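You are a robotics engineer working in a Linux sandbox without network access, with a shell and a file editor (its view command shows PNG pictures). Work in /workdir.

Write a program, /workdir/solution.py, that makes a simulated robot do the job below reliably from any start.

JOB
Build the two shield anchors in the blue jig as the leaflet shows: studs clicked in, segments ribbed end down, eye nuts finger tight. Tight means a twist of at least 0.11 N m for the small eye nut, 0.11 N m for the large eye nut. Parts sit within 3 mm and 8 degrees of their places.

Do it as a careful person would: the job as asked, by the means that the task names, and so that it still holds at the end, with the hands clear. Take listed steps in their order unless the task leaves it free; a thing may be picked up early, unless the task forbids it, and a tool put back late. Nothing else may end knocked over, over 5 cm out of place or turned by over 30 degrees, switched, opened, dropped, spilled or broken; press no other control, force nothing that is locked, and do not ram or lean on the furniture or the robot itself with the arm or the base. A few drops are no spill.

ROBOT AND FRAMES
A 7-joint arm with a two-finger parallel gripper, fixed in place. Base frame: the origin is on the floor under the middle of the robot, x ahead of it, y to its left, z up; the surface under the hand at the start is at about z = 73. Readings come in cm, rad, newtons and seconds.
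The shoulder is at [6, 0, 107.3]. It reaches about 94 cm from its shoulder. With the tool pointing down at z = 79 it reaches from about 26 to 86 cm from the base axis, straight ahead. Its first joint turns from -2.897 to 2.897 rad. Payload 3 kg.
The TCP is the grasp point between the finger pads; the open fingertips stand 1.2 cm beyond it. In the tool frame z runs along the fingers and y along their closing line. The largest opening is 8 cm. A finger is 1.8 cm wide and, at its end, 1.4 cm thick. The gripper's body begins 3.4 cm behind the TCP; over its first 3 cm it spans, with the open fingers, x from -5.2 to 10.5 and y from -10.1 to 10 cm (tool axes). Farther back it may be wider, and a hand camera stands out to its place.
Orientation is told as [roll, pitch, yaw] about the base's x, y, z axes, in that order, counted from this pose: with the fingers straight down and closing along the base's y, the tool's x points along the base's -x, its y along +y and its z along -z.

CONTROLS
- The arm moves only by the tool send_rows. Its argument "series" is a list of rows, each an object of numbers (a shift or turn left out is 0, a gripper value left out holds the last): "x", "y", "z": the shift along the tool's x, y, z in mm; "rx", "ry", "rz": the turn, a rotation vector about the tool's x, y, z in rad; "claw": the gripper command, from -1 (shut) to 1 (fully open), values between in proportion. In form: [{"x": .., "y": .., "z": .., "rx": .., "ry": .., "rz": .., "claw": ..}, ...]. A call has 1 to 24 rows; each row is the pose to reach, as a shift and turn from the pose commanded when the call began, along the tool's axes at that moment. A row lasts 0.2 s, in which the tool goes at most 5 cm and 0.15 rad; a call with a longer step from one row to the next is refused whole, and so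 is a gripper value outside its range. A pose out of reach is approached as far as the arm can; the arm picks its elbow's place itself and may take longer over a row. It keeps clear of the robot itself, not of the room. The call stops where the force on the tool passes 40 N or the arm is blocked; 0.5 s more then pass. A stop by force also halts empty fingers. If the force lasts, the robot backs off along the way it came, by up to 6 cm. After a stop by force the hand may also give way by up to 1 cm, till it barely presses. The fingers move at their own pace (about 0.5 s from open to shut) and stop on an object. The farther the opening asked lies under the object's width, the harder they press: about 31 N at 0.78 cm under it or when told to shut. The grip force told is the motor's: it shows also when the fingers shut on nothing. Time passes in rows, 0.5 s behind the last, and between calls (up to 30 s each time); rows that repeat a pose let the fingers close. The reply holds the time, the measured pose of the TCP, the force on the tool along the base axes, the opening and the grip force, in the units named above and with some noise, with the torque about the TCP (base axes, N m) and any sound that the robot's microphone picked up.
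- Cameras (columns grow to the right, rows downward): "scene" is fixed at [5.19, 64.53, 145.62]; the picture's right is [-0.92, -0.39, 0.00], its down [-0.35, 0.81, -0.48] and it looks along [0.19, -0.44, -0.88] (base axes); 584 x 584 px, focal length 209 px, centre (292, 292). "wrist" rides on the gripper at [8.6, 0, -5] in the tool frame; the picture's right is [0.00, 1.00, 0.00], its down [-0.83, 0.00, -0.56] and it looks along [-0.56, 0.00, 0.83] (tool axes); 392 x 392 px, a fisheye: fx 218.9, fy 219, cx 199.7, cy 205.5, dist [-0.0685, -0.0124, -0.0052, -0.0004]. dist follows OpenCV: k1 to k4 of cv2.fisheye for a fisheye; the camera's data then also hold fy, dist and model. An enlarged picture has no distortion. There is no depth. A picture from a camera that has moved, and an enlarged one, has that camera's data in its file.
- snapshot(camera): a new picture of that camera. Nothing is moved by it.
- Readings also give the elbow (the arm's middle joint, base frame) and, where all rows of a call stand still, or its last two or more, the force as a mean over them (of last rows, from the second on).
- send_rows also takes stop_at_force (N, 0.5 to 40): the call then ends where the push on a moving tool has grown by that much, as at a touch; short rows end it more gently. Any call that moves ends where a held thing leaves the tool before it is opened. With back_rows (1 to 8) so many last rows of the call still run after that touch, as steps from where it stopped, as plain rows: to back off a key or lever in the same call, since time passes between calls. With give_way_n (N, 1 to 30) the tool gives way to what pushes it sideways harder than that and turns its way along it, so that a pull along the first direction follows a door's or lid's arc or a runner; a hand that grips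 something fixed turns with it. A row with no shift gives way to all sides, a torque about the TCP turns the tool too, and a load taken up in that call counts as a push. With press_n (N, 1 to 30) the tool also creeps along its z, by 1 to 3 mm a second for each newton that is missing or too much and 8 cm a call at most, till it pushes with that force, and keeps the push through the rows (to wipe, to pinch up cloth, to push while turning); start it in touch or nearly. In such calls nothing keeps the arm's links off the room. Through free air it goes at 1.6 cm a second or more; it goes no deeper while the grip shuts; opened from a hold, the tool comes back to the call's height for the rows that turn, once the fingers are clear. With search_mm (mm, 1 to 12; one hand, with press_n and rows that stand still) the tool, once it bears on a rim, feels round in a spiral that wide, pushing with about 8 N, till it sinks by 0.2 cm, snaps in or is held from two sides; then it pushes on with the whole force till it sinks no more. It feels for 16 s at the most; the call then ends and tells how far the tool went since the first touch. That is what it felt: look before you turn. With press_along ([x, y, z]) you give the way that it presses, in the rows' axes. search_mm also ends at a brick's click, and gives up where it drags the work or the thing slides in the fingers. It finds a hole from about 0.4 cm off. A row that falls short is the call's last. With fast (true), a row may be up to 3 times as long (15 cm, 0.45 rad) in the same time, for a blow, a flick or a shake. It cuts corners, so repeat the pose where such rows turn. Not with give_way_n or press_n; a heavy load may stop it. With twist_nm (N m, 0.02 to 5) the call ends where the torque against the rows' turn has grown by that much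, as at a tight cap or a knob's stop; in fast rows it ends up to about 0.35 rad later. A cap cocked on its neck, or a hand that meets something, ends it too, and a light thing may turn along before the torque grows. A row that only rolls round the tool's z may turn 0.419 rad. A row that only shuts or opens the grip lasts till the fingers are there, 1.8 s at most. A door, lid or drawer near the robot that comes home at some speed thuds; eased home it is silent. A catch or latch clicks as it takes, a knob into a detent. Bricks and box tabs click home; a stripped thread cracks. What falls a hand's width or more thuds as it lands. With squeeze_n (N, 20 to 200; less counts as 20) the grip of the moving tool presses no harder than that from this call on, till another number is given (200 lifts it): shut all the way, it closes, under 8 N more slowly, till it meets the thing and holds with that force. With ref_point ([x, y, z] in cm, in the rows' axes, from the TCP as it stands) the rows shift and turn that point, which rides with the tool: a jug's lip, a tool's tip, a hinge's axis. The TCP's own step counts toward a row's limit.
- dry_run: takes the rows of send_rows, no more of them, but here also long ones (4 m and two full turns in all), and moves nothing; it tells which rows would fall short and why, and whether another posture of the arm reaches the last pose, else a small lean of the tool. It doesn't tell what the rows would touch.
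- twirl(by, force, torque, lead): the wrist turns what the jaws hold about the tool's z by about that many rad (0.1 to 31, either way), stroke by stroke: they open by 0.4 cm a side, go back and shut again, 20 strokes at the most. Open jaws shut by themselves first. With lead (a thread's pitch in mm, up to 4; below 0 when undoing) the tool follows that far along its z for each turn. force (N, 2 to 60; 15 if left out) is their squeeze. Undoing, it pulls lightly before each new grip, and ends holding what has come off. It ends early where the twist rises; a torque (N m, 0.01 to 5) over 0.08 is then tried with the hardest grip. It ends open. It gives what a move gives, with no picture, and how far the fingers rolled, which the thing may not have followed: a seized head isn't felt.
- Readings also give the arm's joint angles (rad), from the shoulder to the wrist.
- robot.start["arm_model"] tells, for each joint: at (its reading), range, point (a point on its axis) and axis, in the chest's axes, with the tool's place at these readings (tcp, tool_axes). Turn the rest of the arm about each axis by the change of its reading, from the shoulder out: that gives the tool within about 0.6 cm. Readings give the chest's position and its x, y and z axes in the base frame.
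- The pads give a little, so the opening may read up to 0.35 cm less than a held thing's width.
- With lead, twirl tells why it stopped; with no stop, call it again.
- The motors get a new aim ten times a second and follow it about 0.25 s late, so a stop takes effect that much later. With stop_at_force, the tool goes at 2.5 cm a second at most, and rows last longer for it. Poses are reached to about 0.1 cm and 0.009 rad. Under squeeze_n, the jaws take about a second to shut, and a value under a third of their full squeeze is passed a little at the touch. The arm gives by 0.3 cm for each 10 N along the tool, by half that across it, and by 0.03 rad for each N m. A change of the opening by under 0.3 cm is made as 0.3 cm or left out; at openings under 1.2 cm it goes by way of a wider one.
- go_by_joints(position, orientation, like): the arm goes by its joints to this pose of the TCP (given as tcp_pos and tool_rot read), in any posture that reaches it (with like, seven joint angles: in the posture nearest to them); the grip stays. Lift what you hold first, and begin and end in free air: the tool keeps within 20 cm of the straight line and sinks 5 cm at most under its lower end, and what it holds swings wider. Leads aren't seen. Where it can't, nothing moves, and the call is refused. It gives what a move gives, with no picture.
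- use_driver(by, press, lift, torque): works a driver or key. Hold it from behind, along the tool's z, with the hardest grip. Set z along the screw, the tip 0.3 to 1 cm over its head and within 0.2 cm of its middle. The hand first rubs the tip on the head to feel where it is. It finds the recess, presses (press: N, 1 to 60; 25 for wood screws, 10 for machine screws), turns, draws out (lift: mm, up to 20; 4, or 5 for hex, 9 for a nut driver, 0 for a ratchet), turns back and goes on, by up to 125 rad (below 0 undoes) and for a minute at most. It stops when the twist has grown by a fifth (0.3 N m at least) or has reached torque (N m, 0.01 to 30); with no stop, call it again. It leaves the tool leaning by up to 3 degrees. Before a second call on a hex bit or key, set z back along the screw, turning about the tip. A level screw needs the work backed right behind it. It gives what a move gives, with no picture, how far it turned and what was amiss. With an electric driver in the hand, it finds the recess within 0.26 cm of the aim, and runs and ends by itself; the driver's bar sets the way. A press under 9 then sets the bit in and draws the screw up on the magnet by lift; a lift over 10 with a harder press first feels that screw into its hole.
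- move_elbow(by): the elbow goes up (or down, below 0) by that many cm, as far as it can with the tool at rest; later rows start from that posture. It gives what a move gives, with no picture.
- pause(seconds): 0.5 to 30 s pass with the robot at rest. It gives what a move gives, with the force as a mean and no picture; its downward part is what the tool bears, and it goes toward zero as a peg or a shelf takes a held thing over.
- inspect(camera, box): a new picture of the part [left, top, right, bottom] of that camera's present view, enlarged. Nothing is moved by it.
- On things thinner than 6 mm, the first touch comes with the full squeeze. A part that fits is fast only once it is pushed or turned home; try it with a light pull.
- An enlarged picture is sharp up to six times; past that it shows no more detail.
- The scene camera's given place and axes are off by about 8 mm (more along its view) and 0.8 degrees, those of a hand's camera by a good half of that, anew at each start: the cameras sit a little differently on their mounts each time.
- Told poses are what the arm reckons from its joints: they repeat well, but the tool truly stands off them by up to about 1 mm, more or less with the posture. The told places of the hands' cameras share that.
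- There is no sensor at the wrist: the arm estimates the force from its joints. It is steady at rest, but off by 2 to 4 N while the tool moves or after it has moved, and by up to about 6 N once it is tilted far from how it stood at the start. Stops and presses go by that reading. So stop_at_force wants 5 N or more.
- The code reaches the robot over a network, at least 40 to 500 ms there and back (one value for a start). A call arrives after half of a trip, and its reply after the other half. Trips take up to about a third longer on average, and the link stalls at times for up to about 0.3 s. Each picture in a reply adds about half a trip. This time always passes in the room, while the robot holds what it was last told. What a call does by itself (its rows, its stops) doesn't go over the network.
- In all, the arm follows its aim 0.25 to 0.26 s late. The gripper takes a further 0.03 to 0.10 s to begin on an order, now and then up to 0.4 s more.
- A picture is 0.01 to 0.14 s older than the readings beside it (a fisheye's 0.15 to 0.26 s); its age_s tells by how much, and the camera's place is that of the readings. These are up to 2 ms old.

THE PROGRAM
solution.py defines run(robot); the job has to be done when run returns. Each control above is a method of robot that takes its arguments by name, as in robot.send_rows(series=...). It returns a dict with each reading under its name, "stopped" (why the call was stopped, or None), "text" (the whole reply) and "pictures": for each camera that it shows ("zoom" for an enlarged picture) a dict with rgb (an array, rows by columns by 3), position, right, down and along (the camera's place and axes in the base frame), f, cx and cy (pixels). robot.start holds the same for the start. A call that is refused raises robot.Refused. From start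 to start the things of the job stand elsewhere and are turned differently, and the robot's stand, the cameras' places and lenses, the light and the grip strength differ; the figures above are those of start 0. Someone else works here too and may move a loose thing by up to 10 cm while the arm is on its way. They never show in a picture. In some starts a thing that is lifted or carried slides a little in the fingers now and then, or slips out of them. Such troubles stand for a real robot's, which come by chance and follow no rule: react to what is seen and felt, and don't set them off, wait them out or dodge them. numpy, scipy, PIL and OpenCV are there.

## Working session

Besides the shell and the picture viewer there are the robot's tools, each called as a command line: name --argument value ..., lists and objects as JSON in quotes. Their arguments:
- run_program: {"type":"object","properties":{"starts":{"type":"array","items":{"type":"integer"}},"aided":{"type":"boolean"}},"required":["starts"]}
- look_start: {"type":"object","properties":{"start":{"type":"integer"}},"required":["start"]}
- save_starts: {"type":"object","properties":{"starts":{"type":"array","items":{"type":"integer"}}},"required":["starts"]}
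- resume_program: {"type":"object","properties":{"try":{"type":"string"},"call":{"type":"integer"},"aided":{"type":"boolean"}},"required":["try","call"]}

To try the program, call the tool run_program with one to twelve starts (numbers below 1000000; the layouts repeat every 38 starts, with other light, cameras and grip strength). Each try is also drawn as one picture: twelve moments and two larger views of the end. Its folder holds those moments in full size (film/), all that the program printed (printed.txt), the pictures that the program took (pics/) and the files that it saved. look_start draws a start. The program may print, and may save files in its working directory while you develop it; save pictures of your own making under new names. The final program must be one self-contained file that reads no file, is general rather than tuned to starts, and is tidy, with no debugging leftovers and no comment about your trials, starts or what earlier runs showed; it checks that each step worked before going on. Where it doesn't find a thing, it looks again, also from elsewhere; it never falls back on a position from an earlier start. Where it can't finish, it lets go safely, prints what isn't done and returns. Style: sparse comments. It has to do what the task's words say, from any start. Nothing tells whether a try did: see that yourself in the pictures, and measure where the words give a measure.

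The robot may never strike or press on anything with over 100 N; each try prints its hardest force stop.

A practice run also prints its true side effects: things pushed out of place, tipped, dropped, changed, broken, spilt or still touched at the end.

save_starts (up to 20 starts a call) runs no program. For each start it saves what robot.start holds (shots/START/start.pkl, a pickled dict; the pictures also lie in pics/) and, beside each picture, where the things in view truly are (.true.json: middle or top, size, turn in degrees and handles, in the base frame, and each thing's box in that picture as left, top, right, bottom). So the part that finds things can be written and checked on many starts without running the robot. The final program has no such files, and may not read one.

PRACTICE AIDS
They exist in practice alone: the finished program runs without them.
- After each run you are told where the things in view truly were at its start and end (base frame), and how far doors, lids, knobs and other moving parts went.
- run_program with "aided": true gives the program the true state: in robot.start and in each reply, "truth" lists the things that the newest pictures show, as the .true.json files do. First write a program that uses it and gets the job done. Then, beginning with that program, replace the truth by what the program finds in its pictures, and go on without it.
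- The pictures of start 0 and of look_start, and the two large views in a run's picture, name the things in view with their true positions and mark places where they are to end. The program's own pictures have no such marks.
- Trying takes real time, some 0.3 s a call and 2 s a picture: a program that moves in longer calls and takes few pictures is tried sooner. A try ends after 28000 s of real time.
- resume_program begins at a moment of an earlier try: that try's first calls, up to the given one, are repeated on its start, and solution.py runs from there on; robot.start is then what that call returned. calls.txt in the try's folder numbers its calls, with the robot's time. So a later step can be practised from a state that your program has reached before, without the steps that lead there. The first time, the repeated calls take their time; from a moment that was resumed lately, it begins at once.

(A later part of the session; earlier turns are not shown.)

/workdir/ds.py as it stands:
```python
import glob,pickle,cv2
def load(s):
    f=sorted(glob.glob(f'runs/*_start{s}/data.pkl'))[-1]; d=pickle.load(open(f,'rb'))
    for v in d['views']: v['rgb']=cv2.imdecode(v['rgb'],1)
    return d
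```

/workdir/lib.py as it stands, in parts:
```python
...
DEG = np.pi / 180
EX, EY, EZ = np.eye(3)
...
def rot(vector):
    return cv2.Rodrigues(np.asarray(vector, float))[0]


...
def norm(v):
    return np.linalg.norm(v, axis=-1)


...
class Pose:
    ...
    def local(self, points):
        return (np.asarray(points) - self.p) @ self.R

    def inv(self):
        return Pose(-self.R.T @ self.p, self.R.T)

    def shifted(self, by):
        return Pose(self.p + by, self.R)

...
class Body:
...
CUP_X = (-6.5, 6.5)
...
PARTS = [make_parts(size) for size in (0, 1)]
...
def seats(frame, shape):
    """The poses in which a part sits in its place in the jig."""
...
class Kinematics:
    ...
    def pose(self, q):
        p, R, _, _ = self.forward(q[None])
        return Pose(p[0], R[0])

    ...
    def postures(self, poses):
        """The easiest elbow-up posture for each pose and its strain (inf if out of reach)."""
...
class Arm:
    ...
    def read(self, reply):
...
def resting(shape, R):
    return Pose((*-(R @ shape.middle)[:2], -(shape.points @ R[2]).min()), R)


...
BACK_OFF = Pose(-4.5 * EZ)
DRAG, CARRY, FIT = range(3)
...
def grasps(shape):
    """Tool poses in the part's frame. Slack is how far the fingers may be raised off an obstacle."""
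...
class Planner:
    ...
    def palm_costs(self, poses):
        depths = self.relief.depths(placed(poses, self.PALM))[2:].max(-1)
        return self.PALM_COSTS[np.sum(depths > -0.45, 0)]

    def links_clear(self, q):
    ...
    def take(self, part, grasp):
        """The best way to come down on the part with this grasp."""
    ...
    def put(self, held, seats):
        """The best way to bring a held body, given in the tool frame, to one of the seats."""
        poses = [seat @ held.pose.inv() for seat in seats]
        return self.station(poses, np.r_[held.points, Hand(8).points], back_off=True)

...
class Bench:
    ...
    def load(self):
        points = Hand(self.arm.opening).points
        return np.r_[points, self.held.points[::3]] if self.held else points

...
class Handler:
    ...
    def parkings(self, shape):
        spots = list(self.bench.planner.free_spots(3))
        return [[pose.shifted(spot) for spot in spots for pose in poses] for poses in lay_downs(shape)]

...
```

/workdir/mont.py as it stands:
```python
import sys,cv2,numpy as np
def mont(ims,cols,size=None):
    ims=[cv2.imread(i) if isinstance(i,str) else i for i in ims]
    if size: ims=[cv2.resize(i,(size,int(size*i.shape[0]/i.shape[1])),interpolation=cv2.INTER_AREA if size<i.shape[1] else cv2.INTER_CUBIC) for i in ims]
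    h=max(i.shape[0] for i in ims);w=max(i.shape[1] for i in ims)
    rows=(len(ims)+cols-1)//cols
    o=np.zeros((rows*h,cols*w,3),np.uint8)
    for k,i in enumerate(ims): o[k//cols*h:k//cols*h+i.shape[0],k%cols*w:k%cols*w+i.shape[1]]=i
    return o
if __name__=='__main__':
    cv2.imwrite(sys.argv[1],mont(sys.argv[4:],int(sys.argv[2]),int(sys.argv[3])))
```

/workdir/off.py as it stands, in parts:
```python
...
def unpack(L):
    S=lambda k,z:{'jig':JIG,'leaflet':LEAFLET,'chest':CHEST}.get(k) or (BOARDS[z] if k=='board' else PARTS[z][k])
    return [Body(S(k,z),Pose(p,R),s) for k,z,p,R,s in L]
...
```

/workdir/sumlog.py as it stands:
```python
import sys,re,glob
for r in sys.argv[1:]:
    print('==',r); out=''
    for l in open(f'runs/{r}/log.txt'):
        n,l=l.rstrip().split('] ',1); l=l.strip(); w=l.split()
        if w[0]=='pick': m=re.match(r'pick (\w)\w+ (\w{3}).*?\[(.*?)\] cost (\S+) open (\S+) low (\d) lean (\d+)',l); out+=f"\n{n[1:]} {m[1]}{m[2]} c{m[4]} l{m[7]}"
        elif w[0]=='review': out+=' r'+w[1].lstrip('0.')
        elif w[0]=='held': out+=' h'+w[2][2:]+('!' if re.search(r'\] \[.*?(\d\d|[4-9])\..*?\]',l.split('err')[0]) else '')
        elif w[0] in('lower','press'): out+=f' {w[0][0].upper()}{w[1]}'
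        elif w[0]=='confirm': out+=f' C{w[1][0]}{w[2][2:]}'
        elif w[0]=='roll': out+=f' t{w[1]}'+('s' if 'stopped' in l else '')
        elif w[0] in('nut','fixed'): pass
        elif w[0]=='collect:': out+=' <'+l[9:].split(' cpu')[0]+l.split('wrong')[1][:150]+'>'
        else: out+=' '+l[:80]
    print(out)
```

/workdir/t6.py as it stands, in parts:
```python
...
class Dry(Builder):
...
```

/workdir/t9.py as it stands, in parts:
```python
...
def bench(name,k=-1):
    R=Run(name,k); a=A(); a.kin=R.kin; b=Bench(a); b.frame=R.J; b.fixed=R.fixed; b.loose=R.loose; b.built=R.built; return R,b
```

```bash
cd /workdir; python sumlog.py 032_start56 032_start45 032_start60 032_start63 | cut -c1-330
```

```text
== 032_start56
 <missing [] []>
149 lseg c7.1 l28 r42 r44 r66 h59 SETDOWN h66 h68 L0.15
171 sstu c0.2 l8 r61 r64 r63 h70 h67 h73 L0.15 P0.03 CT68
197 lstu c0.0 l0 r54 r63 r67 h62 h70 h69 L1.43 P0.06 P-0.10 CT61
224 sseg c1.2 l8 r51 r54 r66 h62 h56 h55 L-0.04 CT66
252 sseg c1.4 l22 r33 r37 r72 h69 h66 h68 L-0.02 CT67
279 sseg c4.4 l45 r47 r45 r59 h49 SETDOWN h57 h60 L-0.02
301 sseg c0.4 l0 r50 r51 r66 h63 h65 h70 L1.16 CT67
328 lseg c1.9 l30 r49 r51 r64 h63 SETDOWN h61 h62 L-0.08
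351 lseg c0.0 l0 r53 r54 r69 h70 h72 h77 L0.08 CT67
378 lseg c3.6 l0 r43 r32 r67 h58 SETDOWN h61 h65 L-0.05
400 lseg c1.3 l2 r44 r43 r62 h62 SETDOWN h73 h62 L0.11
422 lseg c0.0 l0 r38 r44 r78 h69 h71 h63 L1.21 CT60
447 lseg c3.5 l15 r52 r38 r75 h70 SETDOWN h72 h68 L0.12
473 lseg c0.1 l0 r33 r45 r76 h70 h71 h60 L1.30 CT59
499 sban c0.0 l0 r69 r67 r63 h67 h67 h67 L1.94 P-1.39 CT70
525 lban c0.2 l0 r68 r69 r65 h67 h68 h67 L1.88 P0.84 RECOVER the large band didn't go on SETDOWN h71!
== 032_start45
 <missing [] [('small band', 0.66)]>
146 sstu c0.0 l0 r63 r49 r65 h72 h70 h73 L0.13 P0.01 CT69
172 lstu c0.0 l0 r56 r60 r74 h64 h61 h68 L0.11 P-0.03 CT60
198 sseg c0.9 l0 r45 r53 r68 h64 h52 h62 L-0.07 CT61
226 sseg c1.1 l8 r31 r43 r68 h65 h65 h62 L1.24 CT66
255 sseg c1.0 l0 r47 r49 r67 h56 SETDOWN h64 h65 L-0.03
277 sseg c0.4 l0 r47 r47 r64 h64 h68 h73 L1.19 CT64
304 lseg c0.0 l0 r52 r54 r58 h58 h66 h80 L0.04 CT69
331 lseg c2.5 l0 r49 r39 r71 h71 h72 h67 L0.21 CT52
361 lseg c0.7 l8 r36 r39 r76 h70 h70 h62 L1.10 CT58
388 sban c0.0 l21 r49 REPLAN
391 sban c0.3 l8 r65 r67 r64 h68 h69 h69 L1.83 P-1.39 CT70
417 lban c0.0 l0 r65 r68 r66 h62 h68 h68 L1.87 P-0.96 CT69
443 sfer c1.7 l15 r43 r44 r71 h72 h71 h69 L1.48 P0.61 RECOVER the small ferrule didn't go on SETDOWN h74!
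== 032_start60
 <missing [] []>
149 sstu c0.0 l0 r69 r66 r75 h76 h77 h77 L0.15 P0.10 P-0.07 CT75
176 lstu c0.0 l0 r65 r64 r77 h77 h76 h74 L0.15 P0.01 CT69
203 sseg c0.9 l0 r53 r54 r71 h65 h61 h62 L0.03 CT70
231 sseg c0.9 l0 r46 r45 r74 h73 h69 h65 L1.26 CT68
260 sseg c1.0 l0 r47 r53 r65 h63 SETDOWN h68 h68 L-0.02
282 sseg c0.5 l0 r46 r57 r65 h65 h68 h73 L1.21 CT56
309 lseg c3.9 l14 r38 r45 r66 h67 h74 h75 L1.90 P-0.48 CT72
343 lseg c2.0 l0 r59 r60 r79 h70 h65 h75 L1.20 CT57
370 lseg c0.2 l0 r60 r59 r78 h68 h60 h66 L1.24 CT59
397 sban c0.0 l0 r65 rLOST RECOVER the small band has moved <missing [] [] [('small band', 0.83, [33.2, 24.3, 73.5], 0)]>
428 sban c0.2 l8 r67 r72 r70 h66 h68 h67 L1.87 P0.17 CT71
454 lban c0.0 l0 r69 r70 r68 h64 h67 h67 L1.91 P-0.98 CT73
480 sfer c0.4 l15 r46 r53 r68 h74 h69 h64 L0.02 CT75
505 lfer c0.1 l0 r42 r42 r67 h63 h68 h67 L1.88 P-0.03 CT73
531 swas c0.0 l0 r79 r79 r74 h75 h81 h78 L-0.04 CT76
556 lwas c0.0 l0 r62 r72 r60 h81 h80 h80 L1.38 P1.38 RECOVER the large washer didn't go on SETDOWN h66! h66 h66 L0.93
588 lwas c1.5 l8 r67 r69 r65 h81 h85 h84 L1.39 P1.35 RECOVER the large washer didn't go on SETDOWN h75! h80 h78 L0.21
621 lwas c1.5 l8 r78 r85 r83 h74 h80 h79 L-0.02 CT77
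645 seye c2.0 l13 r66 r69 r72 h66 h67 h66 L0.55 P0.14 CF26 RECOVER the small eye nut isn't in its place <missing ['small eye nut'] [] []> <missing ['small eye nut'] [] [('large eye nut', 0.81, [81.8, 3.4, 74.8], 110)]> <missing ['small eye nut'] [] [('large eye nut', 0.72, [81.8, 3.4, 74.8], 111)]> <missing ['small eye nut'] [] 
== 032_start63
 <missing [] [('large band', 0.67)]>
149 sstu c0.0 l0 r59 r64 r68 h73 h71 h74 L0.09 P-0.06 CT68
175 lstu c0.9 l30 r66 r58 r60 h69 h74 h75 L-0.03 P-0.20 CT62
201 sseg c0.9 l0 r52 r56 r72 RECOVER the small segment slipped out <missing [] [] [('small segment', 0.88, [46.1, 58.9, 77.5], 0), ('small segment', 0.81, [42.6, 62.5, 77.5], 0), ('small segment', 0.57, [52.2, 57.9, 75.1], 69)]>
254 sseg c0.9 l0 r48 r46 r66 h63 h63 h60 L-0.04 CT61
281 sseg c1.3 l0 r51 r54 r71 h61 h56 h60 L1.14 CT64
309 sseg c2.3 l9 r38 rLOST RECOVER the small segment has moved <missing ['small segment'] [] []> <missing ['small segment'] []> <missing [] []>
567 sseg c2.2 l7 r48 REPLAN
571 sseg c1.5 l8 r40 r44 r55 RECOVER the small segment slipped out <missing [] [] [('small segment', 0.84, [60.0, 57.0, 73.6], 89)]>
617 sseg c3.6 l1 r37 r37 r68 h59 SETDOWN h55 h67 L-0.08
639 sseg c1.5 l2 r40 r36 r61 h58 SETDOWN h58 h64 L-0.05
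661 sseg c1.9 l2 r39 r36 r58 h60 SETDOWN h56 h66 L-0.13
683 sseg c1.5 l2 r43 r39 r57 h57 SETDOWN h58 h64 L-0.02
705 sseg c1.9 l2 r43 r34 r64 h59 SETDOWN h56 h67 L-0.13
727 sseg c1.5 l2 r39 r34 r61 h57 SETDOWN h60 h63 L-0.05
749 sseg c1.9 l2 r40 r33 r63 h59 SETDOWN h55 h66 L-0.11
771 sseg c1.5 l2 r42 r33 r59 h57 SETDOWN h59 h65 L-0.06
793 sseg c1.9 l2 r40 r31 r59 h61 SETDOWN h56 h67 L-0.09
```

```bash
cd /workdir && cat > tx.py <<'E'
import sys,re
r,a,b=sys.argv[1],int(sys.argv[2]),int(sys.argv[3])
for blk in open(f'runs/{r}/texts.txt').read().split('# ')[1:]:
    L=blk.split('\n'); n=int(L[0].split()[0])
    if a<=n<=b:
        g=lambda k:[l.split(': ',1)[1] for l in L if l.startswith(k)][0].replace(', ',' ')
        h=L[0].replace("'",'').replace(', ',' ').replace('send_rows ','').replace(': ',':')
        if 'go_by' in h: h=f'{n} joints'
        h=re.sub(r'press_along:\[.*?\]','',h); h=re.sub(r' r?[xyz]:-?0\.0\b(?!\d)','',h)
        ex=[l[:90] for l in L[1:] if l and not l.startswith(('t:','tcp','tool_','wrist','moment','grip','joint','elbow','chest'))]
        print(h,'t',g('t:'),g('tcp_pos'),'F',g('wrist_force'),'w',g('gripper_w'),*ex)
E
tail -12 runs/032_start56/log.txt; python tx.py 032_start56 538 550; tail -12 runs/032_start45/log.txt; python tx.py 032_start45 456 470; grep -A14 "pick large washer" runs/032_start60/log.txt | head -16;  python tx.py 032_start60 570 580
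```

```text
[525] pick large band [24.5  9.9  0.5] cost 0.2 open 5.9 low 0 lean 0
[528]   review 0.68 0.68 [-0.17 -0.11  0.  ] err[0.03 0.07 0.02] tilt 0/0
[530]   review 0.69 0.67 [ 0.02 -0.06  0.  ] err[0.05 0.01 0.02] tilt 0/0
[534]   review 0.65 0.68 [-0.03  0.01  0.  ] err[0.02 0.02 0.02] tilt 0/0
[538]   held w3.80 0.67 (wide 0.69) [-0.03 -0.01 -0.05] [-0.  0.  0.] err[-0.   -0.02  0.06] tilt 0/0
[540]   held w3.80 0.68 (wide 0.69) [ 0.02  0.   -0.02] [-0. -0.  0.] err[-0.01 -0.01  0.11] tilt 0/0
[542]   held w3.80 0.67 (wide 0.68) [ 0.01  0.   -0.01] [-0.  0.  0.] err[ 0.03 -0.05  0.08] tilt 0/0
[544]   lower 1.88 [ 1.  1. -1.]  ['heard: snap']
[545]   press 0.84 [ 1. -0.  4.] stopped in row 5: it sank and bears again, or is h ['heard: snap']
[545] RECOVER the large band didn't go on
[545]   SETDOWN
[548]   held w3.73 0.71 (wide 0.71) [ 0.2   0.   -0.33] [-1. 24.  0.] err[ 0.18 -0.16  0.25] tilt 24/25
539 joints t 600.9 [57.99 39.69 90.9] F [0.9 -0.8 0.6] w 3.8 stops so far: 2, the hardest at 40 N
541 {rows:1 last:{x:-0.043 y:0.075 z:11.91 rx:0.002 ry:0.001}}  t 602.0 [58.05 39.71 89.69] F [0.4 0.2 -0.9] w 3.8 stops so far: 2, the hardest at 40 N
543 {rows:2 last:{x:-0.04 y:-0.066 z:14.525 rx:0.004 ry:-0.003 rz:-0.002}}  t 603.4 [58.05 39.71 88.23] F [0.8 0.1 -1.3] w 3.8 stops so far: 2, the hardest at 40 N
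544 {stop_at_force:8 rows:1 last:{x:0.037 y:0.152 z:19.924 rx:-0.005 ry:-0.001 rz:-0.002}}  t 604.7 [58.13 39.73 86.22] F [0.8 1.0 -0.6] w 3.8 stops so far: 2, the hardest at 40 N
545 {press_n:10  search_mm:5 rows:5 last:{x:0.0}}  t 616.2 [58.08 40.01 85.18] F [0.6 -0.1 3.6] w 3.73 mean force: [0.7, 0.06, 7.23] the tool went since the first touch: [-0.12, 0.23, -0.82] stops so far: 2, the hardest at 40 N stopped in row 5: it sank and bears again, or is held from two sides; the commanded pose i
546 {rows:2 last:{x:-0.397 y:-1.646 z:-56.741}}  t 617.3 [58.12 39.98 90.77] F [0.6 -2.2 0.0] w 3.73 stops so far: 2, the hardest at 40 N
547 joints t 620.0 [21.03 51.37 90.81] F [0.4 -0.8 -0.1] w 3.73 stops so far: 2, the hardest at 40 N
[443] pick small ferrule [-7.8 -7.   0.6] cost 1.7 open 5.2 low 0 lean 15
[446]   review 0.43 0.64 [ 0.02 -0.01  0.  ] err[0.04 0.11 0.06] tilt 0/0
[448]   review 0.44 0.67 [-0.05 -0.03  0.  ] err[-0.02  0.08  0.06] tilt 0/0
[452]   review 0.71 0.69 [-0.05 -0.01  0.  ] err[-0.07  0.07  0.06] tilt 0/0
[456]   held w3.14 0.72 (wide 0.72) [ 0.02 -0.02  0.02] [ 0.  0. -0.] err[-0.02 -0.05  0.02] tilt 0/0
[458]   held w3.14 0.71 (wide 0.71) [0.01 0.   0.  ] [-0.  0.  0.] err[ 0.   -0.02  0.08] tilt 0/0
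[460]   held w3.14 0.69 (wide 0.69) [ 0. -0.  0.] [-0.  0.  0.] err[ 0.02 -0.04  0.04] tilt 0/0
[462]   lower 1.48 [-0. -2. -1.] stopped in row 2: the force on the tool changed by ['heard: snap']
[463]   press 0.61 [-0.  0. -1.] stopped in row 5: it sank and bears again, or is h ['heard: snap']
[463] RECOVER the small ferrule didn't go on
[463]   SETDOWN
[466]   held w3.11 0.74 (wide 0.74) [ 0.14 -0.   -0.23] [ 0.  9. -0.] err[-0.09  0.04  0.08] tilt 9/9
457 joints t 535.4 [45.3 38.25 91.28] F [-2.0 -1.9 -0.4] w 3.14
459 {rows:2 last:{x:6.699 y:-0.041 z:24.971 rx:0.001 ry:-0.001}}  t 536.9 [45.3 38.24 88.72] F [0.3 -1.6 -1.1] w 3.14
461 {rows:2 last:{x:3.772 y:0.363 z:14.084 ry:-0.001 rz:0.003}}  t 538.4 [45.25 38.27 87.18] F [-0.6 -1.1 -0.9] w 3.14
462 {stop_at_force:8 rows:2 last:{x:8.768 y:-0.179 z:32.001 ry:-0.002 rz:0.003}}  t 540.0 [45.24 38.24 85.64] F [-0.4 -2.1 -0.7] w 3.14 stopped in row 2: the force on the tool changed by as much as was asked; the commanded pos
463 {press_n:8  search_mm:4 rows:5 last:{x:0.0}}  t 548.3 [45.29 38.32 84.77] F [-0.2 0.4 -1.0] w 3.11 mean force: [-1.69, -2.43, 6.66] the tool went since the first touch: [0.02, 0.04, -0.86] stopped in row 5: it sank and bears again, or is held from two sides; the commanded pose i
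464 {rows:3 last:{x:-18.234 z:-62.467}}  t 549.8 [45.26 38.28 91.26] F [-0.5 -0.1 -0.8] w 3.11
465 joints t 552.5 [49.83 49.34 91.28] F [-0.5 -0.8 -2.2] w 3.11
[556] pick large washer [35.7 -4.7  1.8] cost 0.0 open 6.6 low 0 lean 0
[559]   review 0.62 0.72 [-0.05 -0.05 -0.07] err[ 0.06  0.1  -0.09] tilt 0/0
[561]   review 0.72 0.69 [0.01 0.05 0.  ] err[ 0.07  0.15 -0.08] tilt 0/0
[565]   review 0.60 0.67 [ 0.   -0.02  0.08] err[ 0.07  0.14 -0.  ] tilt 0/0
[569]   held w4.49 0.81 (wide 0.81) [ 0.13 -0.01 -0.07] [ 0. -0. -0.] err[-0.01 -0.02  0.07] tilt 1/0
[571]   held w4.49 0.80 (wide 0.80) [-0.  0.  0.] [ 0. -0.  0.] err[-0.03 -0.    0.03] tilt 0/0
[573]   held w4.49 0.80 (wide 0.80) [-0.  0.  0.] [-0. -0. -0.] err[-0.02  0.01 -0.01] tilt 0/0
[575]   lower 1.38 [-2.  1.  1.] stopped in row 1: the force on the tool changed by ['heard: snap']
[576]   press 1.38 [-1.  1.  0.] stopped in row 5: it sank and bears again, or is h ['heard: snap']
[576] RECOVER the large washer didn't go on
[576]   SETDOWN
[579]   held w4.49 0.66 (wide 0.66) [ 0.04 -0.   -0.06] [-0. 21.  0.] err[0.05 0.01 0.04] tilt 21/22
[581]   held w4.49 0.66 (wide 0.66) [ 0.01  0.   -0.01] [ 0. -0. -0.] err[-0.02 -0.01  0.05] tilt 0/1
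[583]   held w4.49 0.66 (wide 0.66) [ 0.01  0.   -0.01] [-0. -0.  0.] err[-0.07 -0.06 -0.02] tilt 0/1
[585]   lower 0.93 [-0. -2.  0.] stopped in row 1: the force on the tool changed by ['heard: snap']
[588] pick large washer [  6.  -15.    0.1] cost 1.5 open 6.6 low 1 lean 8
570 joints t 688.2 [54.46 29.31 90.77] F [0.5 -1.2 -0.6] w 4.49
572 {rows:2 last:{x:-0.165 y:-0.055 z:17.365 rx:-0.002 ry:0.002}}  t 689.6 [54.54 29.29 88.91] F [-1.0 -0.5 0.6] w 4.49
574 {rows:2 last:{x:0.09 y:-0.039 z:13.199 rx:-0.002 ry:0.003 rz:0.001}}  t 691.1 [54.52 29.25 87.64] F [-1.5 0.7 0.6] w 4.49
575 {stop_at_force:8 rows:1 last:{x:-0.663 y:-0.204 z:25.49 ry:-0.005 rz:-0.001}}  t 692.6 [54.49 29.25 86.77] F [-1.9 0.8 1.4] w 4.49 stopped in row 1: the force on the tool changed by as much as was asked; the commanded pos
576 {press_n:8  search_mm:4 rows:5 last:{x:0.0}}  t 696.7 [54.48 29.24 86.77] F [-0.9 1.4 0.1] w 4.49 mean force: [-2.97, 0.27, 8.07] the tool went since the first touch: [-0.02, 0.0, 0.0] stopped in row 5: it sank and bears again, or is held from two sides; the commanded pose i
577 {rows:2 last:{x:0.198 y:-0.198 z:-39.593}}  t 697.9 [54.4 29.22 90.69] F [0.5 -0.4 1.0] w 4.49
578 joints t 699.6 [43.53 19.03 90.7] F [1.0 -0.7 -1.1] w 4.49
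580 joints t 701.9 [43.62 18.86 90.93] F [-1.3 0.6 -1.2] w 4.49
```

```bash
cd /workdir && cat > t14.py <<'E'
from off import *
for n in sys.argv[1:]:
    out={}
    for f in sorted(glob.glob(f'runs/{n}/survey*m.pkl')):
        d=pickle.load(open(f,'rb')); J=unpack(d['fixed'])[0].pose; B=unpack(d['built'])
        for t in d['truth'] or []:
            if 'stud' in t['name']:
                z='large' in t['name']; e=J.local(t['centre'])-[CUP_X[z],0,1.4+(5.4,6.15)[z]]
                if norm(e)<1:
                    s=[J.local(b.middle)-[CUP_X[z],0,1.4+(5.4,6.15)[z]] for b in B if b.shape is PARTS[z]['stud']]
                    out[z,tuple(e.round(2).tolist()),round(t['tilt'],1)]=s[0].round(2) if s else ''
    print(n,*[f'{k} seen{v}' for k,v in out.items()],sep='\n   ')
E
python t14.py 032_start{45,46,56,60,62,63} 030_start{0,20,24}; python - <<'E'
import pickle,glob
d=pickle.load(open(sorted(glob.glob('/workdir/runs/032_start60/survey*m.pkl'))[-1],'rb')); print(d['truth'][:2])
E
```

```text
032_start45
   (False, (-0.01, -0.13, -0.07), 0) seen[ 0.01  0.02 -0.06]
   (True, (0.0, -0.13, -0.02), 0) seen[-0.01 -0.13  0.03]
032_start46
   (False, (0.01, 0.09, 0.11), 0) seen[-0.05  0.15 -0.1 ]
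   (True, (0.02, 0.09, 0.15), 0) seen[ 0.07 -0.22  0.13]
032_start56
   (False, (0.0, -0.12, -0.06), 0) seen[-0.06  0.15 -0.13]
   (True, (0.01, -0.12, -0.0), 0) seen[ 0.01 -0.13  0.08]
032_start60
   (False, (-0.01, -0.12, -0.01), 0) seen[ 0.02  0.08 -0.05]
   (True, (-0.0, -0.14, 0.05), 0) seen[-0.01 -0.15  0.08]
032_start62
   (False, (0.07, 0.04, 0.03), 0) seen[-0.01  0.01 -0.05]
   (True, (0.08, 0.03, 0.09), 0) seen[-0.09 -0.22  0.12]
032_start63
   (False, (-0.04, -0.04, -0.02), 0) seen[-0.   -0.01  0.  ]
   (True, (-0.03, -0.03, 0.05), 0) seen[-0.01 -0.03 -0.02]
030_start0
   (False, (-0.03, -0.01, -0.04), 0) seen[ 0.01  0.12 -0.08]
   (True, (-0.03, -0.01, 0.0), 0) seen[ 0.01  0.02 -0.05]
030_start20
   (False, (-0.09, 0.06, 0.06), 0) seen[-0.06  0.2  -0.1 ]
   (True, (-0.07, 0.06, 0.1), 0) seen[-0.01 -0.   -0.  ]
030_start24
   (False, (0.07, -0.07, 0.01), 0) seen[0.01 0.02 0.02]
   (True, (0.01, -0.01, 0.09), 0) seen[ 0.05  0.04 -0.01]
[{'name': 'small shield segment', 'centre': [46.0, 38.9, 79.7], 'size': [2.6, 1.0, 7.4], 'yaw': -42.0, 'tilt': 0, 'foot_top_z': [76.0, 83.4]}, {'name': 'small shield segment', 'centre': [45.5, 37.2, 79.7], 'size': [2.6, 1.0, 7.4], 'yaw': -165.0, 'tilt': 0, 'foot_top_z': [76.0, 83.4]}]
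```

```bash
cd /workdir && grep -A11 "pick small eye" runs/032_start60/log.txt; python tx.py 032_start60 662 672; grep -h -A10 "pick .* eye" runs/03[02]*/log.txt | grep -E "lower|press|confirm" | cut -c1-110; grep confirm runs/032_start56/log.txt; ls runs/032_start60/film
```

```text
[645] pick small eye nut [-17.6 -10.6   1.7] cost 2.0 open 7.8 low 0 lean 13
[648]   review 0.66 0.66 [-0.12 -0.09 -0.01] err[ 0.02  0.08 -0.02] tilt 118/118
[650]   review 0.69 0.66 [-0.02 -0.03  0.  ] err[ 0.    0.04 -0.02] tilt 118/118
[654]   review 0.72 0.69 [-0.03  0.01 -0.  ] err[-0.03  0.06 -0.02] tilt 118/118
[658]   held w5.71 0.66 (wide 0.68) [-0.01  0.   -0.03] [ 0. -0. -0.] err[ 0.01  0.05 -0.01] tilt 118/118
[662]   held w5.71 0.67 (wide 0.68) [ 0.02  0.   -0.02] [0. 0. 0.] err[-0.03  0.    0.01] tilt 1/1
[664]   held w5.71 0.66 (wide 0.66) [ 0.01 -0.   -0.01] [0. 0. 0.] err[-0.01  0.05  0.  ] tilt 0/1
[666]   lower 0.55 [ 7. -1. -9.] stopped in row 1: the force on the tool changed by ['heard: snap']
[667]   press 0.14 [ 7.  1. -6.] stopped in row 5: it sank and bears again, or is h ['heard: snap']
[673]   confirm False 0.26 [-6.51 -0.17 10.34] err[-59.59  77.28  84.06] tilt 2/81
[673] RECOVER the small eye nut isn't in its place
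[694] collect: missing ['small eye nut'] cpu 73 settles 82 wrong [] []
663 {rows:2 last:{x:-24.806 y:0.031 z:-6.655 rx:-0.001 ry:-0.002 rz:-0.006}}  t 807.3 [45.02 38.52 89.52] F [6.8 -0.2 -7.7] w 5.71 stops so far: 1, the hardest at 40 N
665 {rows:2 last:{x:-12.951 y:-0.294 z:-3.727 rx:-0.002 ry:-0.008 rz:-0.001}}  t 808.9 [44.99 38.56 88.18] F [6.4 1.0 -9.3] w 5.71 stops so far: 1, the hardest at 40 N
666 {stop_at_force:8 rows:1 last:{x:-12.727 y:-0.252 z:-3.026 rx:-0.003 ry:0.001 rz:0.001}}  t 810.2 [45.0 38.59 87.72] F [6.7 -1.2 -8.7] w 5.71 stops so far: 1, the hardest at 40 N stopped in row 1: the force on the tool changed by as much as was asked; the commanded pos
667 {press_n:8  search_mm:4 rows:5 last:{x:0.0}}  t 816.5 [44.9 38.44 87.31] F [6.8 1.1 -6.1] w 5.71 mean force: [5.37, -0.92, -1.53] the tool went since the first touch: [-0.08, -0.11, -0.36] stops so far: 1, the hardest at 40 N stopped in row 5: it sank and bears again, or is held from two sides; the commanded pose i
668 {rows:1 last:{x:0.0 claw:0.828}}  t 817.6 [44.89 38.44 87.31] F [6.5 0.2 -6.4] w 7.33 mean force: [6.59, 0.4, -6.51] stops so far: 1, the hardest at 40 N
669 {rows:4 last:{x:0.0 z:-45.0}}  t 819.1 [41.8 41.53 86.16] F [7.8 0.0 -5.6] w 7.33 stops so far: 1, the hardest at 40 N
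670 {rows:2 last:{x:51.107 y:-0.201 z:13.802}}  t 820.1 [41.84 41.46 91.46] F [5.6 0.5 -8.8] w 7.33 stops so far: 1, the hardest at 40 N
671 joints t 822.9 [41.34 34.56 99.8] F [-1.7 0.5 -1.8] w 7.33 heard: thud, thud, thud, thud stops so far: 1, the hardest at 40 N
672 {rows:1 last:{x:0.0 claw:1.0}}  t 823.9 [41.33 34.58 99.79] F [-1.6 0.5 -1.8] w 8.0 mean force: [-1.68, 0.5, -1.81] heard: thud stops so far: 1, the hardest at 40 N
[692]   lower 0.12 [ 6. -4. -3.] stopped in row 1: the force on the tool changed by ['heard: snap']
[698]   confirm True 0.62 [-6.53  0.03 11.49] err[-0.    0.03 -0.15] tilt 0/0
[770]   lower 0.06 [ 1. -2. -0.] stopped in row 1: the force on the tool changed by ['heard: snap']
[776]   confirm True 0.71 [ 6.57  0.11 12.7 ] err[ 0.08  0.09 -0.3 ] tilt 1/0
[619]   lower -0.03 [-2. -1.  1.] stopped in row 1: the force on the tool changed by ['heard: thud']
[678]   lower 0.10 [-3. -0.  1.] stopped in row 1: the force on the tool changed by ['heard: thud']
[685]   confirm True 0.71 [-6.52  0.01 11.52] err[ 0.03 -0.05 -0.22] tilt 0/0
[765]   lower -0.00 [-3. -2. -0.] stopped in row 1: the force on the tool changed by ['heard: thud']
[774]   confirm True 0.71 [ 6.47  0.   12.88] err[ 0.   -0.04 -0.23] tilt 0/0
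[544]   lower 0.15 [-2.  3.  1.] stopped in row 1: the force on the tool changed by ['heard: snap']
[550]   confirm True 0.74 [-6.5   0.07 11.46] err[-0.02  0.01 -0.33] tilt 0/0
[618]   lower -0.01 [-1.  1. -1.] stopped in row 1: the force on the tool changed by ['heard: snap']
[643]   lower 0.05 [-2.  0. -5.] stopped in row 1: the force on the tool changed by ['heard: snap']
[650]   confirm True 0.72 [ 6.49  0.07 12.84] err[ 0.    0.03 -0.31] tilt 0/0
[666]   lower 0.55 [ 7. -1. -9.] stopped in row 1: the force on the tool changed by ['heard: snap']
[667]   press 0.14 [ 7.  1. -6.] stopped in row 5: it sank and bears again, or is h ['heard: snap']
[673]   confirm False 0.26 [-6.51 -0.17 10.34] err[-59.59  77.28  84.06] tilt 2/81
[575]   lower 0.08 [-1. -2.  2.] stopped in row 1: the force on the tool changed by ['heard: snap']
[582]   confirm True 0.66 [-6.48 -0.07 11.58] err[-0.1  -0.   -0.13] tilt 1/0
[646]   lower 0.10 [-0. -1. -4.] stopped in row 1: the force on the tool changed by ['heard: snap']
[680]   lower -0.02 [-1. -0. -4.] stopped in row 1: the force on the tool changed by ['heard: snap']
[704]   lower 0.11 [ 0. -0.  2.] stopped in row 1: the force on the tool changed by ['heard: snap']
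[710]   confirm True 0.73 [ 6.52 -0.01 13.03] err[-0.05  0.03 -0.16] tilt 0/0
[197]   confirm True 0.68 [-6.56  0.15  1.27] err[ 0.15  0.24 -0.07] tilt 0/0
[224]   confirm True 0.61 [ 6.51 -0.19  1.48] err[-0.01 -0.    0.09] tilt 1/0
[252]   confirm True 0.66 [-6.45  0.09  3.03] err[0.14 0.07 0.08] tilt 1/0
[279]   confirm True 0.67 [-6.53  0.01  3.09] err[0.05 0.05 0.12] tilt 1/0
[328]   confirm True 0.67 [-6.46  0.31  3.04] err[0.25 0.23 0.1 ] tilt 0/2
[378]   confirm True 0.67 [6.54 0.16 2.93] err[ 0.13  0.12 -0.04] tilt 1/3
[447]   confirm True 0.60 [6.41 0.01 3.02] err[0.03 0.12 0.06] tilt 1/0
[499]   confirm True 0.59 [ 6.31 -0.1   3.  ] err[-0.02  0.15  0.02] tilt 2/4
[525]   confirm True 0.70 [-6.54 -0.14  6.71] err[0.08 0.02 0.06] tilt 2/0
00_0s.png
01_33s.png
02_72s.png
03_132s.png
04_187s.png
05_261s.png
06_324s.png
07_448s.png
08_613s.png
09_758s.png
10_903s.png
11_1030s.png
```

```bash
cd /workdir && sed -n '/^\[201\] pick/,/^\[254\] pick/p;/^\[309\] pick/,/^\[661\] pick/p' runs/032_start63/log.txt | cut -c1-220; ls runs/032_start63/*.pkl; tail -5 runs/032_start63/cands.txt;  grep "small segment" runs/032_start63/cands.txt | cut -c1-140| tail -32
```

```text
[201] pick small segment [-25.5   5.1   4.5] cost 0.9 open 3.5 low 0 lean 0
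[204]   review 0.52 0.68 [-0.14 -0.09  0.02] err[-0.06 -0.04 -0.05] tilt 0/0
[206]   review 0.56 0.72 [0.01 0.01 0.06] err[-0.05 -0.03  0.01] tilt 0/0
[210]   review 0.72 0.75 [ 0.02 -0.   -0.01] err[-0.03 -0.03  0.01] tilt 0/0
[213] RECOVER the small segment slipped out
[254] collect: missing [] cpu 72 settles 197 wrong [] [('small segment', 0.88, [46.1, 58.9, 77.5], 0), ('small segment', 0.81, [42.6, 62.5, 77.5], 0), ('small segment', 0.57, [52.2, 57.9, 75.1], 69)]
[254] pick small segment [-30.6   5.2   4.5] cost 0.9 open 3.5 low 0 lean 0
[309] pick small segment [-25.6   8.8   2.1] cost 2.3 open 4.3 low 0 lean 9
[312]   review 0.38 0.45 [-0.06  0.02 -0.28] err[-0.08 -0.11  0.13] tilt 70/116
[314]   review LOST 0.34 err[-0.08 -0.11  0.13] tilt 70/116
[314] RECOVER the small segment has moved
[354] collect: missing ['small segment'] cpu 92 settles 242 wrong [] []
[460] collect: missing ['small segment'] cpu 142 settles 395 wrong [] 
[567] collect: missing [] cpu 220 settles 624 wrong [] 
[567] pick small segment [-25.6   8.8   2. ] cost 2.2 open 4.3 low 0 lean 7
[571]   review 0.48 0.68 [ 0.03  0.05 -0.37] err[ 0.01 -0.05 -0.04] tilt 113/116
[571]   REPLAN
[571] pick small segment [-25.6   8.8   1.6] cost 1.5 open 4.3 low 0 lean 8
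[575]   review 0.40 0.60 [ 0.01  0.03 -0.06] err[ 0.02 -0.03 -0.1 ] tilt 113/116
[577]   review 0.44 0.55 [-0.04 -0.06  0.35] err[-0.02 -0.09  0.25] tilt 114/116
[581]   review 0.55 0.46 [-0.14 -0.13  0.16] err[-0.17 -0.21  0.41] tilt 112/116
[585] RECOVER the small segment slipped out
[617] collect: missing [] cpu 227 settles 641 wrong [] [('small segment', 0.84, [60.0, 57.0, 73.6], 89)]
[617] pick small segment [-19.4  13.7   0.5] cost 3.6 open 4.3 low 0 lean 1
[620]   review 0.37 0.60 [-0.07  0.03  0.  ] err[0.06 0.1  0.06] tilt 89/90
[622]   review 0.37 0.62 [-0.   -0.02 -0.  ] err[0.06 0.07 0.06] tilt 90/90
[626]   review 0.68 0.66 [-0.03  0.01  0.  ] err[0.03 0.08 0.06] tilt 90/90
[630]   held w2.16 0.59 (wide 0.60) [ 0.01 -0.02  0.02] [-0.  0.  0.] err[ 0.01  0.08 -0.03] tilt 90/90
[630]   SETDOWN
[632]   held w2.16 0.55 (wide 0.54) [ 0.01 -0.    0.01] [-0.  0. -0.] err[ 0.02  0.07 -0.03] tilt 88/88
[634]   held w2.16 0.67 (wide 0.67) [-0.03  0.    0.01] [-0. -0.  0.] err[ 0.07  0.07 -0.03] tilt 88/88
[636]   lower -0.08 [0. 1. 0.] stopped in row 1: the force on the tool changed by ['heard: snap']
[639] pick small segment [ 10.  -17.    0.6] cost 1.5 open 4.3 low 0 lean 2
[642]   review 0.40 0.62 [-0.03  0.   -0.02] err[0.02 0.11 0.06] tilt 88/91
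[644]   review 0.36 0.63 [ 0.01 -0.03 -0.01] err[0.04 0.08 0.06] tilt 90/91
[648]   review 0.61 0.63 [-0. -0. -0.] err[0.03 0.08 0.05] tilt 90/91
[652]   held w2.16 0.58 (wide 0.59) [ 0.04 -0.01  0.04] [ 0.  0. -0.] err[ 0.04  0.02 -0.03] tilt 91/91
[652]   SETDOWN
[654]   held w2.16 0.58 (wide 0.59) [ 0.01 -0.    0.01] [-0. -0. -0.] err[0.02 0.04 0.03] tilt 88/88
[656]   held w2.16 0.64 (wide 0.64) [-0.02  0.    0.01] [-0. -0.  0.] err[ 0.09 -0.01 -0.05] tilt 88/88
[658]   lower -0.05 [2. 2. 1.] stopped in row 1: the force on the tool changed by ['heard: snap']
[661] pick small segment [ 28.  -19.    0.6] cost 1.9 open 4.3 low 0 lean 2
runs/032_start63/survey_0149.pkl
runs/032_start63/survey_0149m.pkl
runs/032_start63/survey_0175m.pkl
runs/032_start63/survey_0201m.pkl
runs/032_start63/survey_0254.pkl
runs/032_start63/survey_0281m.pkl
runs/032_start63/survey_0309m.pkl
runs/032_start63/survey_0354.pkl
runs/032_start63/survey_0460.pkl
runs/032_start63/survey_0567.pkl
runs/032_start63/survey_0617.pkl
[530, 553] small segment 0.52 vote 0.54 [-0.21  0.49] True false small segment 4.61 [52.2 57.9 75. ]
[533, 556] small ferrule 0.55 vote 0.49 [ 0.29 -0.13] True TRUE 0.16 [28.4 39.8 73.6]
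[533, 556] small ferrule 0.57 vote 0.48 [ 0.14 -0.12] True TRUE 0.15 [28.6 39.8 73.5]
[539, 559] small ferrule 0.59 vote 0.36 [-0.34  0.42] False false small segment 9.55 [34.5 66.9 75. ]
[593, 606] small segment 0.80 vote 0.76 [-0.12  0.4 ] True false small band 9.13 [60.  57.  73.5]
[121, 141] small segment 0.71 vote 0.00 [-0.26  0.81] True TRUE 0.12 [49.6 55.3 77.5]
[132, 148] small segment 0.70 vote 0.00 [-0.29  0.76] True TRUE 0.14 [46.1 58.9 77.5]
[133, 149] small segment 0.62 vote 0.00 [-0.29  0.69] True TRUE 0.15 [42.6 62.5 77.5]
[117, 138] large band 0.74 vote 0.34 [-0.38  0.5 ] False false small segment 3.33 [45.1 62.5 75.5]
[235, 253] small segment 0.72 vote 0.00 [-0.26  0.81] True TRUE 0.13 [46.1 58.8 77.5]
[236, 254] small segment 0.67 vote 0.00 [-0.29  0.73] True TRUE 0.15 [42.6 62.4 77.5]
[230, 248] small segment 0.45 vote 0.57 [-0.25  0.49] True false small segment 4.73 [52.1 57.7 74.6]
[230, 248] small segment 0.46 vote 0.54 [-0.25  0.49] True false small segment 4.68 [52.2 57.9 74.8]
[329, 346] small segment 0.53 vote 0.51 [ 0.22 -0.12] False false small band 16.61 [71.4 52.3 73.9]
[530, 553] small segment 0.52 vote 0.54 [-0.21  0.49] True false small segment 4.61 [52.2 57.9 75. ]
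[539, 559] small ferrule 0.59 vote 0.36 [-0.34  0.42] False false small segment 9.55 [34.5 66.9 75. ]
[593, 606] small segment 0.80 vote 0.76 [-0.12  0.4 ] True false small band 9.13 [60.  57.  73.5]
```

```bash
cd /workdir && cat > t13.py <<'E'
from t9 import *
R,b=bench('032_start63',-1); B=Dry(b); P=b.planner
def whyput(held,T):
    poses=[t@held.pose.inv() for t in T]; C=collections.Counter()
    pc=P.palm_costs(poses)+P.palm_costs([p@BACK_OFF for p in poses]); q,s=b.kin.postures(poses); lc=P.links_clear(q)
    return 'palm ok',int(np.isfinite(pc).sum()),'+reach',int(np.isfinite(pc+s).sum()),'+links',int((np.isfinite(pc+s)&lc).sum())
for z in (0,1):
  S=PARTS[z]['segment']
  for tilt in (-90,88):
    part=Body(S,resting(S,b.frame.R@rot(-90*DEG*np.sign(tilt)*EZ)@rot(tilt*DEG*EY)).shifted(b.frame((10,-17,0))))
    print(S.name,tilt,b.frame.R.T@part.pose.z)
    for g in grasps(S):
        k=P.take(part,g)
        if k:
            h=Body(S,g.pose.inv()); u=P.put(h,B.parkings(S)[0])
            print('  ',g.use,g.pose.p.round(1),g.pose.z.round(2),'camup' if g.pose.R[2,0]>0 else 'camdn',round(k.cost,1),'stand',u and round(u.cost,1),*whyput(h,B.parkings(S)[0]),[ (lambda u:u and round(float(u.cost),1))(P.put(h,[t])) for t in seats(b.frame,S)] if g.use==FIT else '')
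E
python t13.py | grep -v camdn
```

```text
small segment -90 [ 0. -1.  0.]
   1 [1.2 0.  4.8] [-1.  0. -0.] camup 2.3 stand None palm ok 0 +reach 0 +links 0 
   2 [1.2 0.  6.9] [-1.  0. -0.] camup 2.5 stand 0.1 palm ok 17 +reach 15 +links 14 [None, 0.2, None]
   1 [1.1 0.  4.9] [-0.97  0.   -0.26] camup 3.2 stand 0.1 palm ok 19 +reach 16 +links 16 
   1 [1.1 0.  4.7] [-0.97  0.    0.26] camup 3.1 stand None palm ok 0 +reach 0 +links 0 
   1 [1.2 0.  1.7] [-1.  0. -0.] camup 2.9 stand None palm ok 0 +reach 0 +links 0 
   1 [1.2 0.  5.9] [-1.  0. -0.] camup 2.9 stand None palm ok 14 +reach 12 +links 0 
   1 [1.1 0.  1.8] [-0.97  0.   -0.26] camup 3.7 stand None palm ok 0 +reach 0 +links 0 
   1 [1.1 0.  6. ] [-0.97  0.   -0.26] camup 3.8 stand 0.1 palm ok 24 +reach 21 +links 21 
   1 [1.1 0.  1.6] [-0.97  0.    0.26] camup 3.7 stand None palm ok 0 +reach 0 +links 0 
   1 [1.1 0.  5.8] [-0.97  0.    0.26] camup 3.7 stand None palm ok 0 +reach 0 +links 0 
small segment 88 [ 0.    -0.999  0.035]
   1 [0.5 0.  4.8] [ 1. -0. -0.] camup 1.4 stand None palm ok 0 +reach 0 +links 0 
   2 [0.5 0.  6.9] [ 1. -0. -0.] camup 1.5 stand 0.1 palm ok 17 +reach 15 +links 14 [None, None, None]
   1 [0.5 0.  4.9] [ 0.97 -0.   -0.26] camup 2.2 stand 0.1 palm ok 18 +reach 16 +links 16 
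   1 [0.5 0.  4.7] [ 0.97 -0.    0.26] camup 2.2 stand None palm ok 0 +reach 0 +links 0 
   1 [0.5 0.  1.7] [ 1. -0. -0.] camup 2.3 stand None palm ok 0 +reach 0 +links 0 
   1 [0.5 0.  5.9] [ 1. -0. -0.] camup 2.0 stand None palm ok 14 +reach 12 +links 0 
   1 [0.6 0.  4.6] [ 0.87 -0.    0.5 ] camup 2.9 stand None palm ok 0 +reach 0 +links 0 
   1 [0.5 0.  1.8] [ 0.97 -0.   -0.26] camup 3.0 stand None palm ok 0 +reach 0 +links 0 
   1 [0.5 0.  6. ] [ 0.97 -0.   -0.26] camup 2.7 stand 0.1 palm ok 24 +reach 21 +links 21 
   1 [0.5 0.  1.6] [ 0.97 -0.    0.26] camup 3.0 stand None palm ok 0 +reach 0 +links 0 
   1 [0.5 0.  5.8] [ 0.97 -0.    0.26] camup 2.8 stand None palm ok 0 +reach 0 +links 0 
   1 [0.6 0.  5.7] [ 0.87 -0.    0.5 ] camup 3.4 stand None palm ok 0 +reach 0 +links 0 
large segment -90 [ 0. -1.  0.]
   1 [1.3 0.  4.8] [-1.  0. -0.] camup 2.1 stand None palm ok 0 +reach 0 +links 0 
   2 [1.3 0.  8.1] [-1.  0. -0.] camup 2.4 stand 0.1 palm ok 19 +reach 17 +links 16 [None, None, None]
   1 [1.3 0.  4.9] [-0.97  0.   -0.26] camup 3.0 stand 0.1 palm ok 19 +reach 16 +links 16 
   1 [1.3 0.  4.7] [-0.97  0.    0.26] camup 2.9 stand None palm ok 0 +reach 0 +links 0 
   1 [1.3 0.  1.7] [-1.  0. -0.] camup 2.7 stand None palm ok 0 +reach 0 +links 0 
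   1 [1.3 0.  7.1] [-1.  0. -0.] camup 2.7 stand 0.1 palm ok 18 +reach 16 +links 14 
   1 [1.3 0.  1.8] [-0.97  0.   -0.26] camup 3.6 stand None palm ok 0 +reach 0 +links 0 
   1 [1.3 0.  7.2] [-0.97  0.   -0.26] camup 3.7 stand 0.1 palm ok 25 +reach 22 +links 22 
   1 [1.3 0.  1.6] [-0.97  0.    0.26] camup 3.5 stand None palm ok 0 +reach 0 +links 0 
   1 [1.3 0.  7. ] [-0.97  0.    0.26] camup 3.5 stand None palm ok 0 +reach 0 +links 0 
large segment 88 [ 0.    -0.999  0.035]
   1 [0.7 0.  4.8] [ 1. -0. -0.] camup 1.2 stand None palm ok 0 +reach 0 +links 0 
   2 [0.7 0.  8.1] [ 1. -0. -0.] camup 1.2 stand 0.1 palm ok 18 +reach 16 +links 14 [0.9, None, None]
   1 [0.7 0.  4.9] [ 0.97 -0.   -0.26] camup 1.9 stand 0.1 palm ok 18 +reach 16 +links 16 
   1 [0.7 0.  4.7] [ 0.97 -0.    0.26] camup 2.0 stand None palm ok 0 +reach 0 +links 0 
   1 [0.7 0.  1.7] [ 1. -0. -0.] camup 2.0 stand None palm ok 0 +reach 0 +links 0 
   1 [0.7 0.  7.1] [ 1. -0. -0.] camup 1.6 stand 0.1 palm ok 18 +reach 16 +links 14 
   1 [0.7 0.  4.6] [ 0.87 -0.    0.5 ] camup 2.6 stand None palm ok 0 +reach 0 +links 0 
   1 [0.7 0.  1.8] [ 0.97 -0.   -0.26] camup 2.7 stand None palm ok 0 +reach 0 +links 0 
   1 [0.7 0.  7.2] [ 0.97 -0.   -0.26] camup 2.4 stand 0.1 palm ok 25 +reach 22 +links 22 
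   1 [0.7 0.  1.6] [ 0.97 -0.    0.26] camup 2.8 stand None palm ok 0 +reach 0 +links 0 
   1 [0.7 0.  7. ] [ 0.97 -0.    0.26] camup 2.4 stand None palm ok 0 +reach 0 +links 0 
   1 [0.7 0.  6.9] [ 0.87 -0.    0.5 ] camup 3.1 stand None palm ok 0 +reach 0 +links 0 
```

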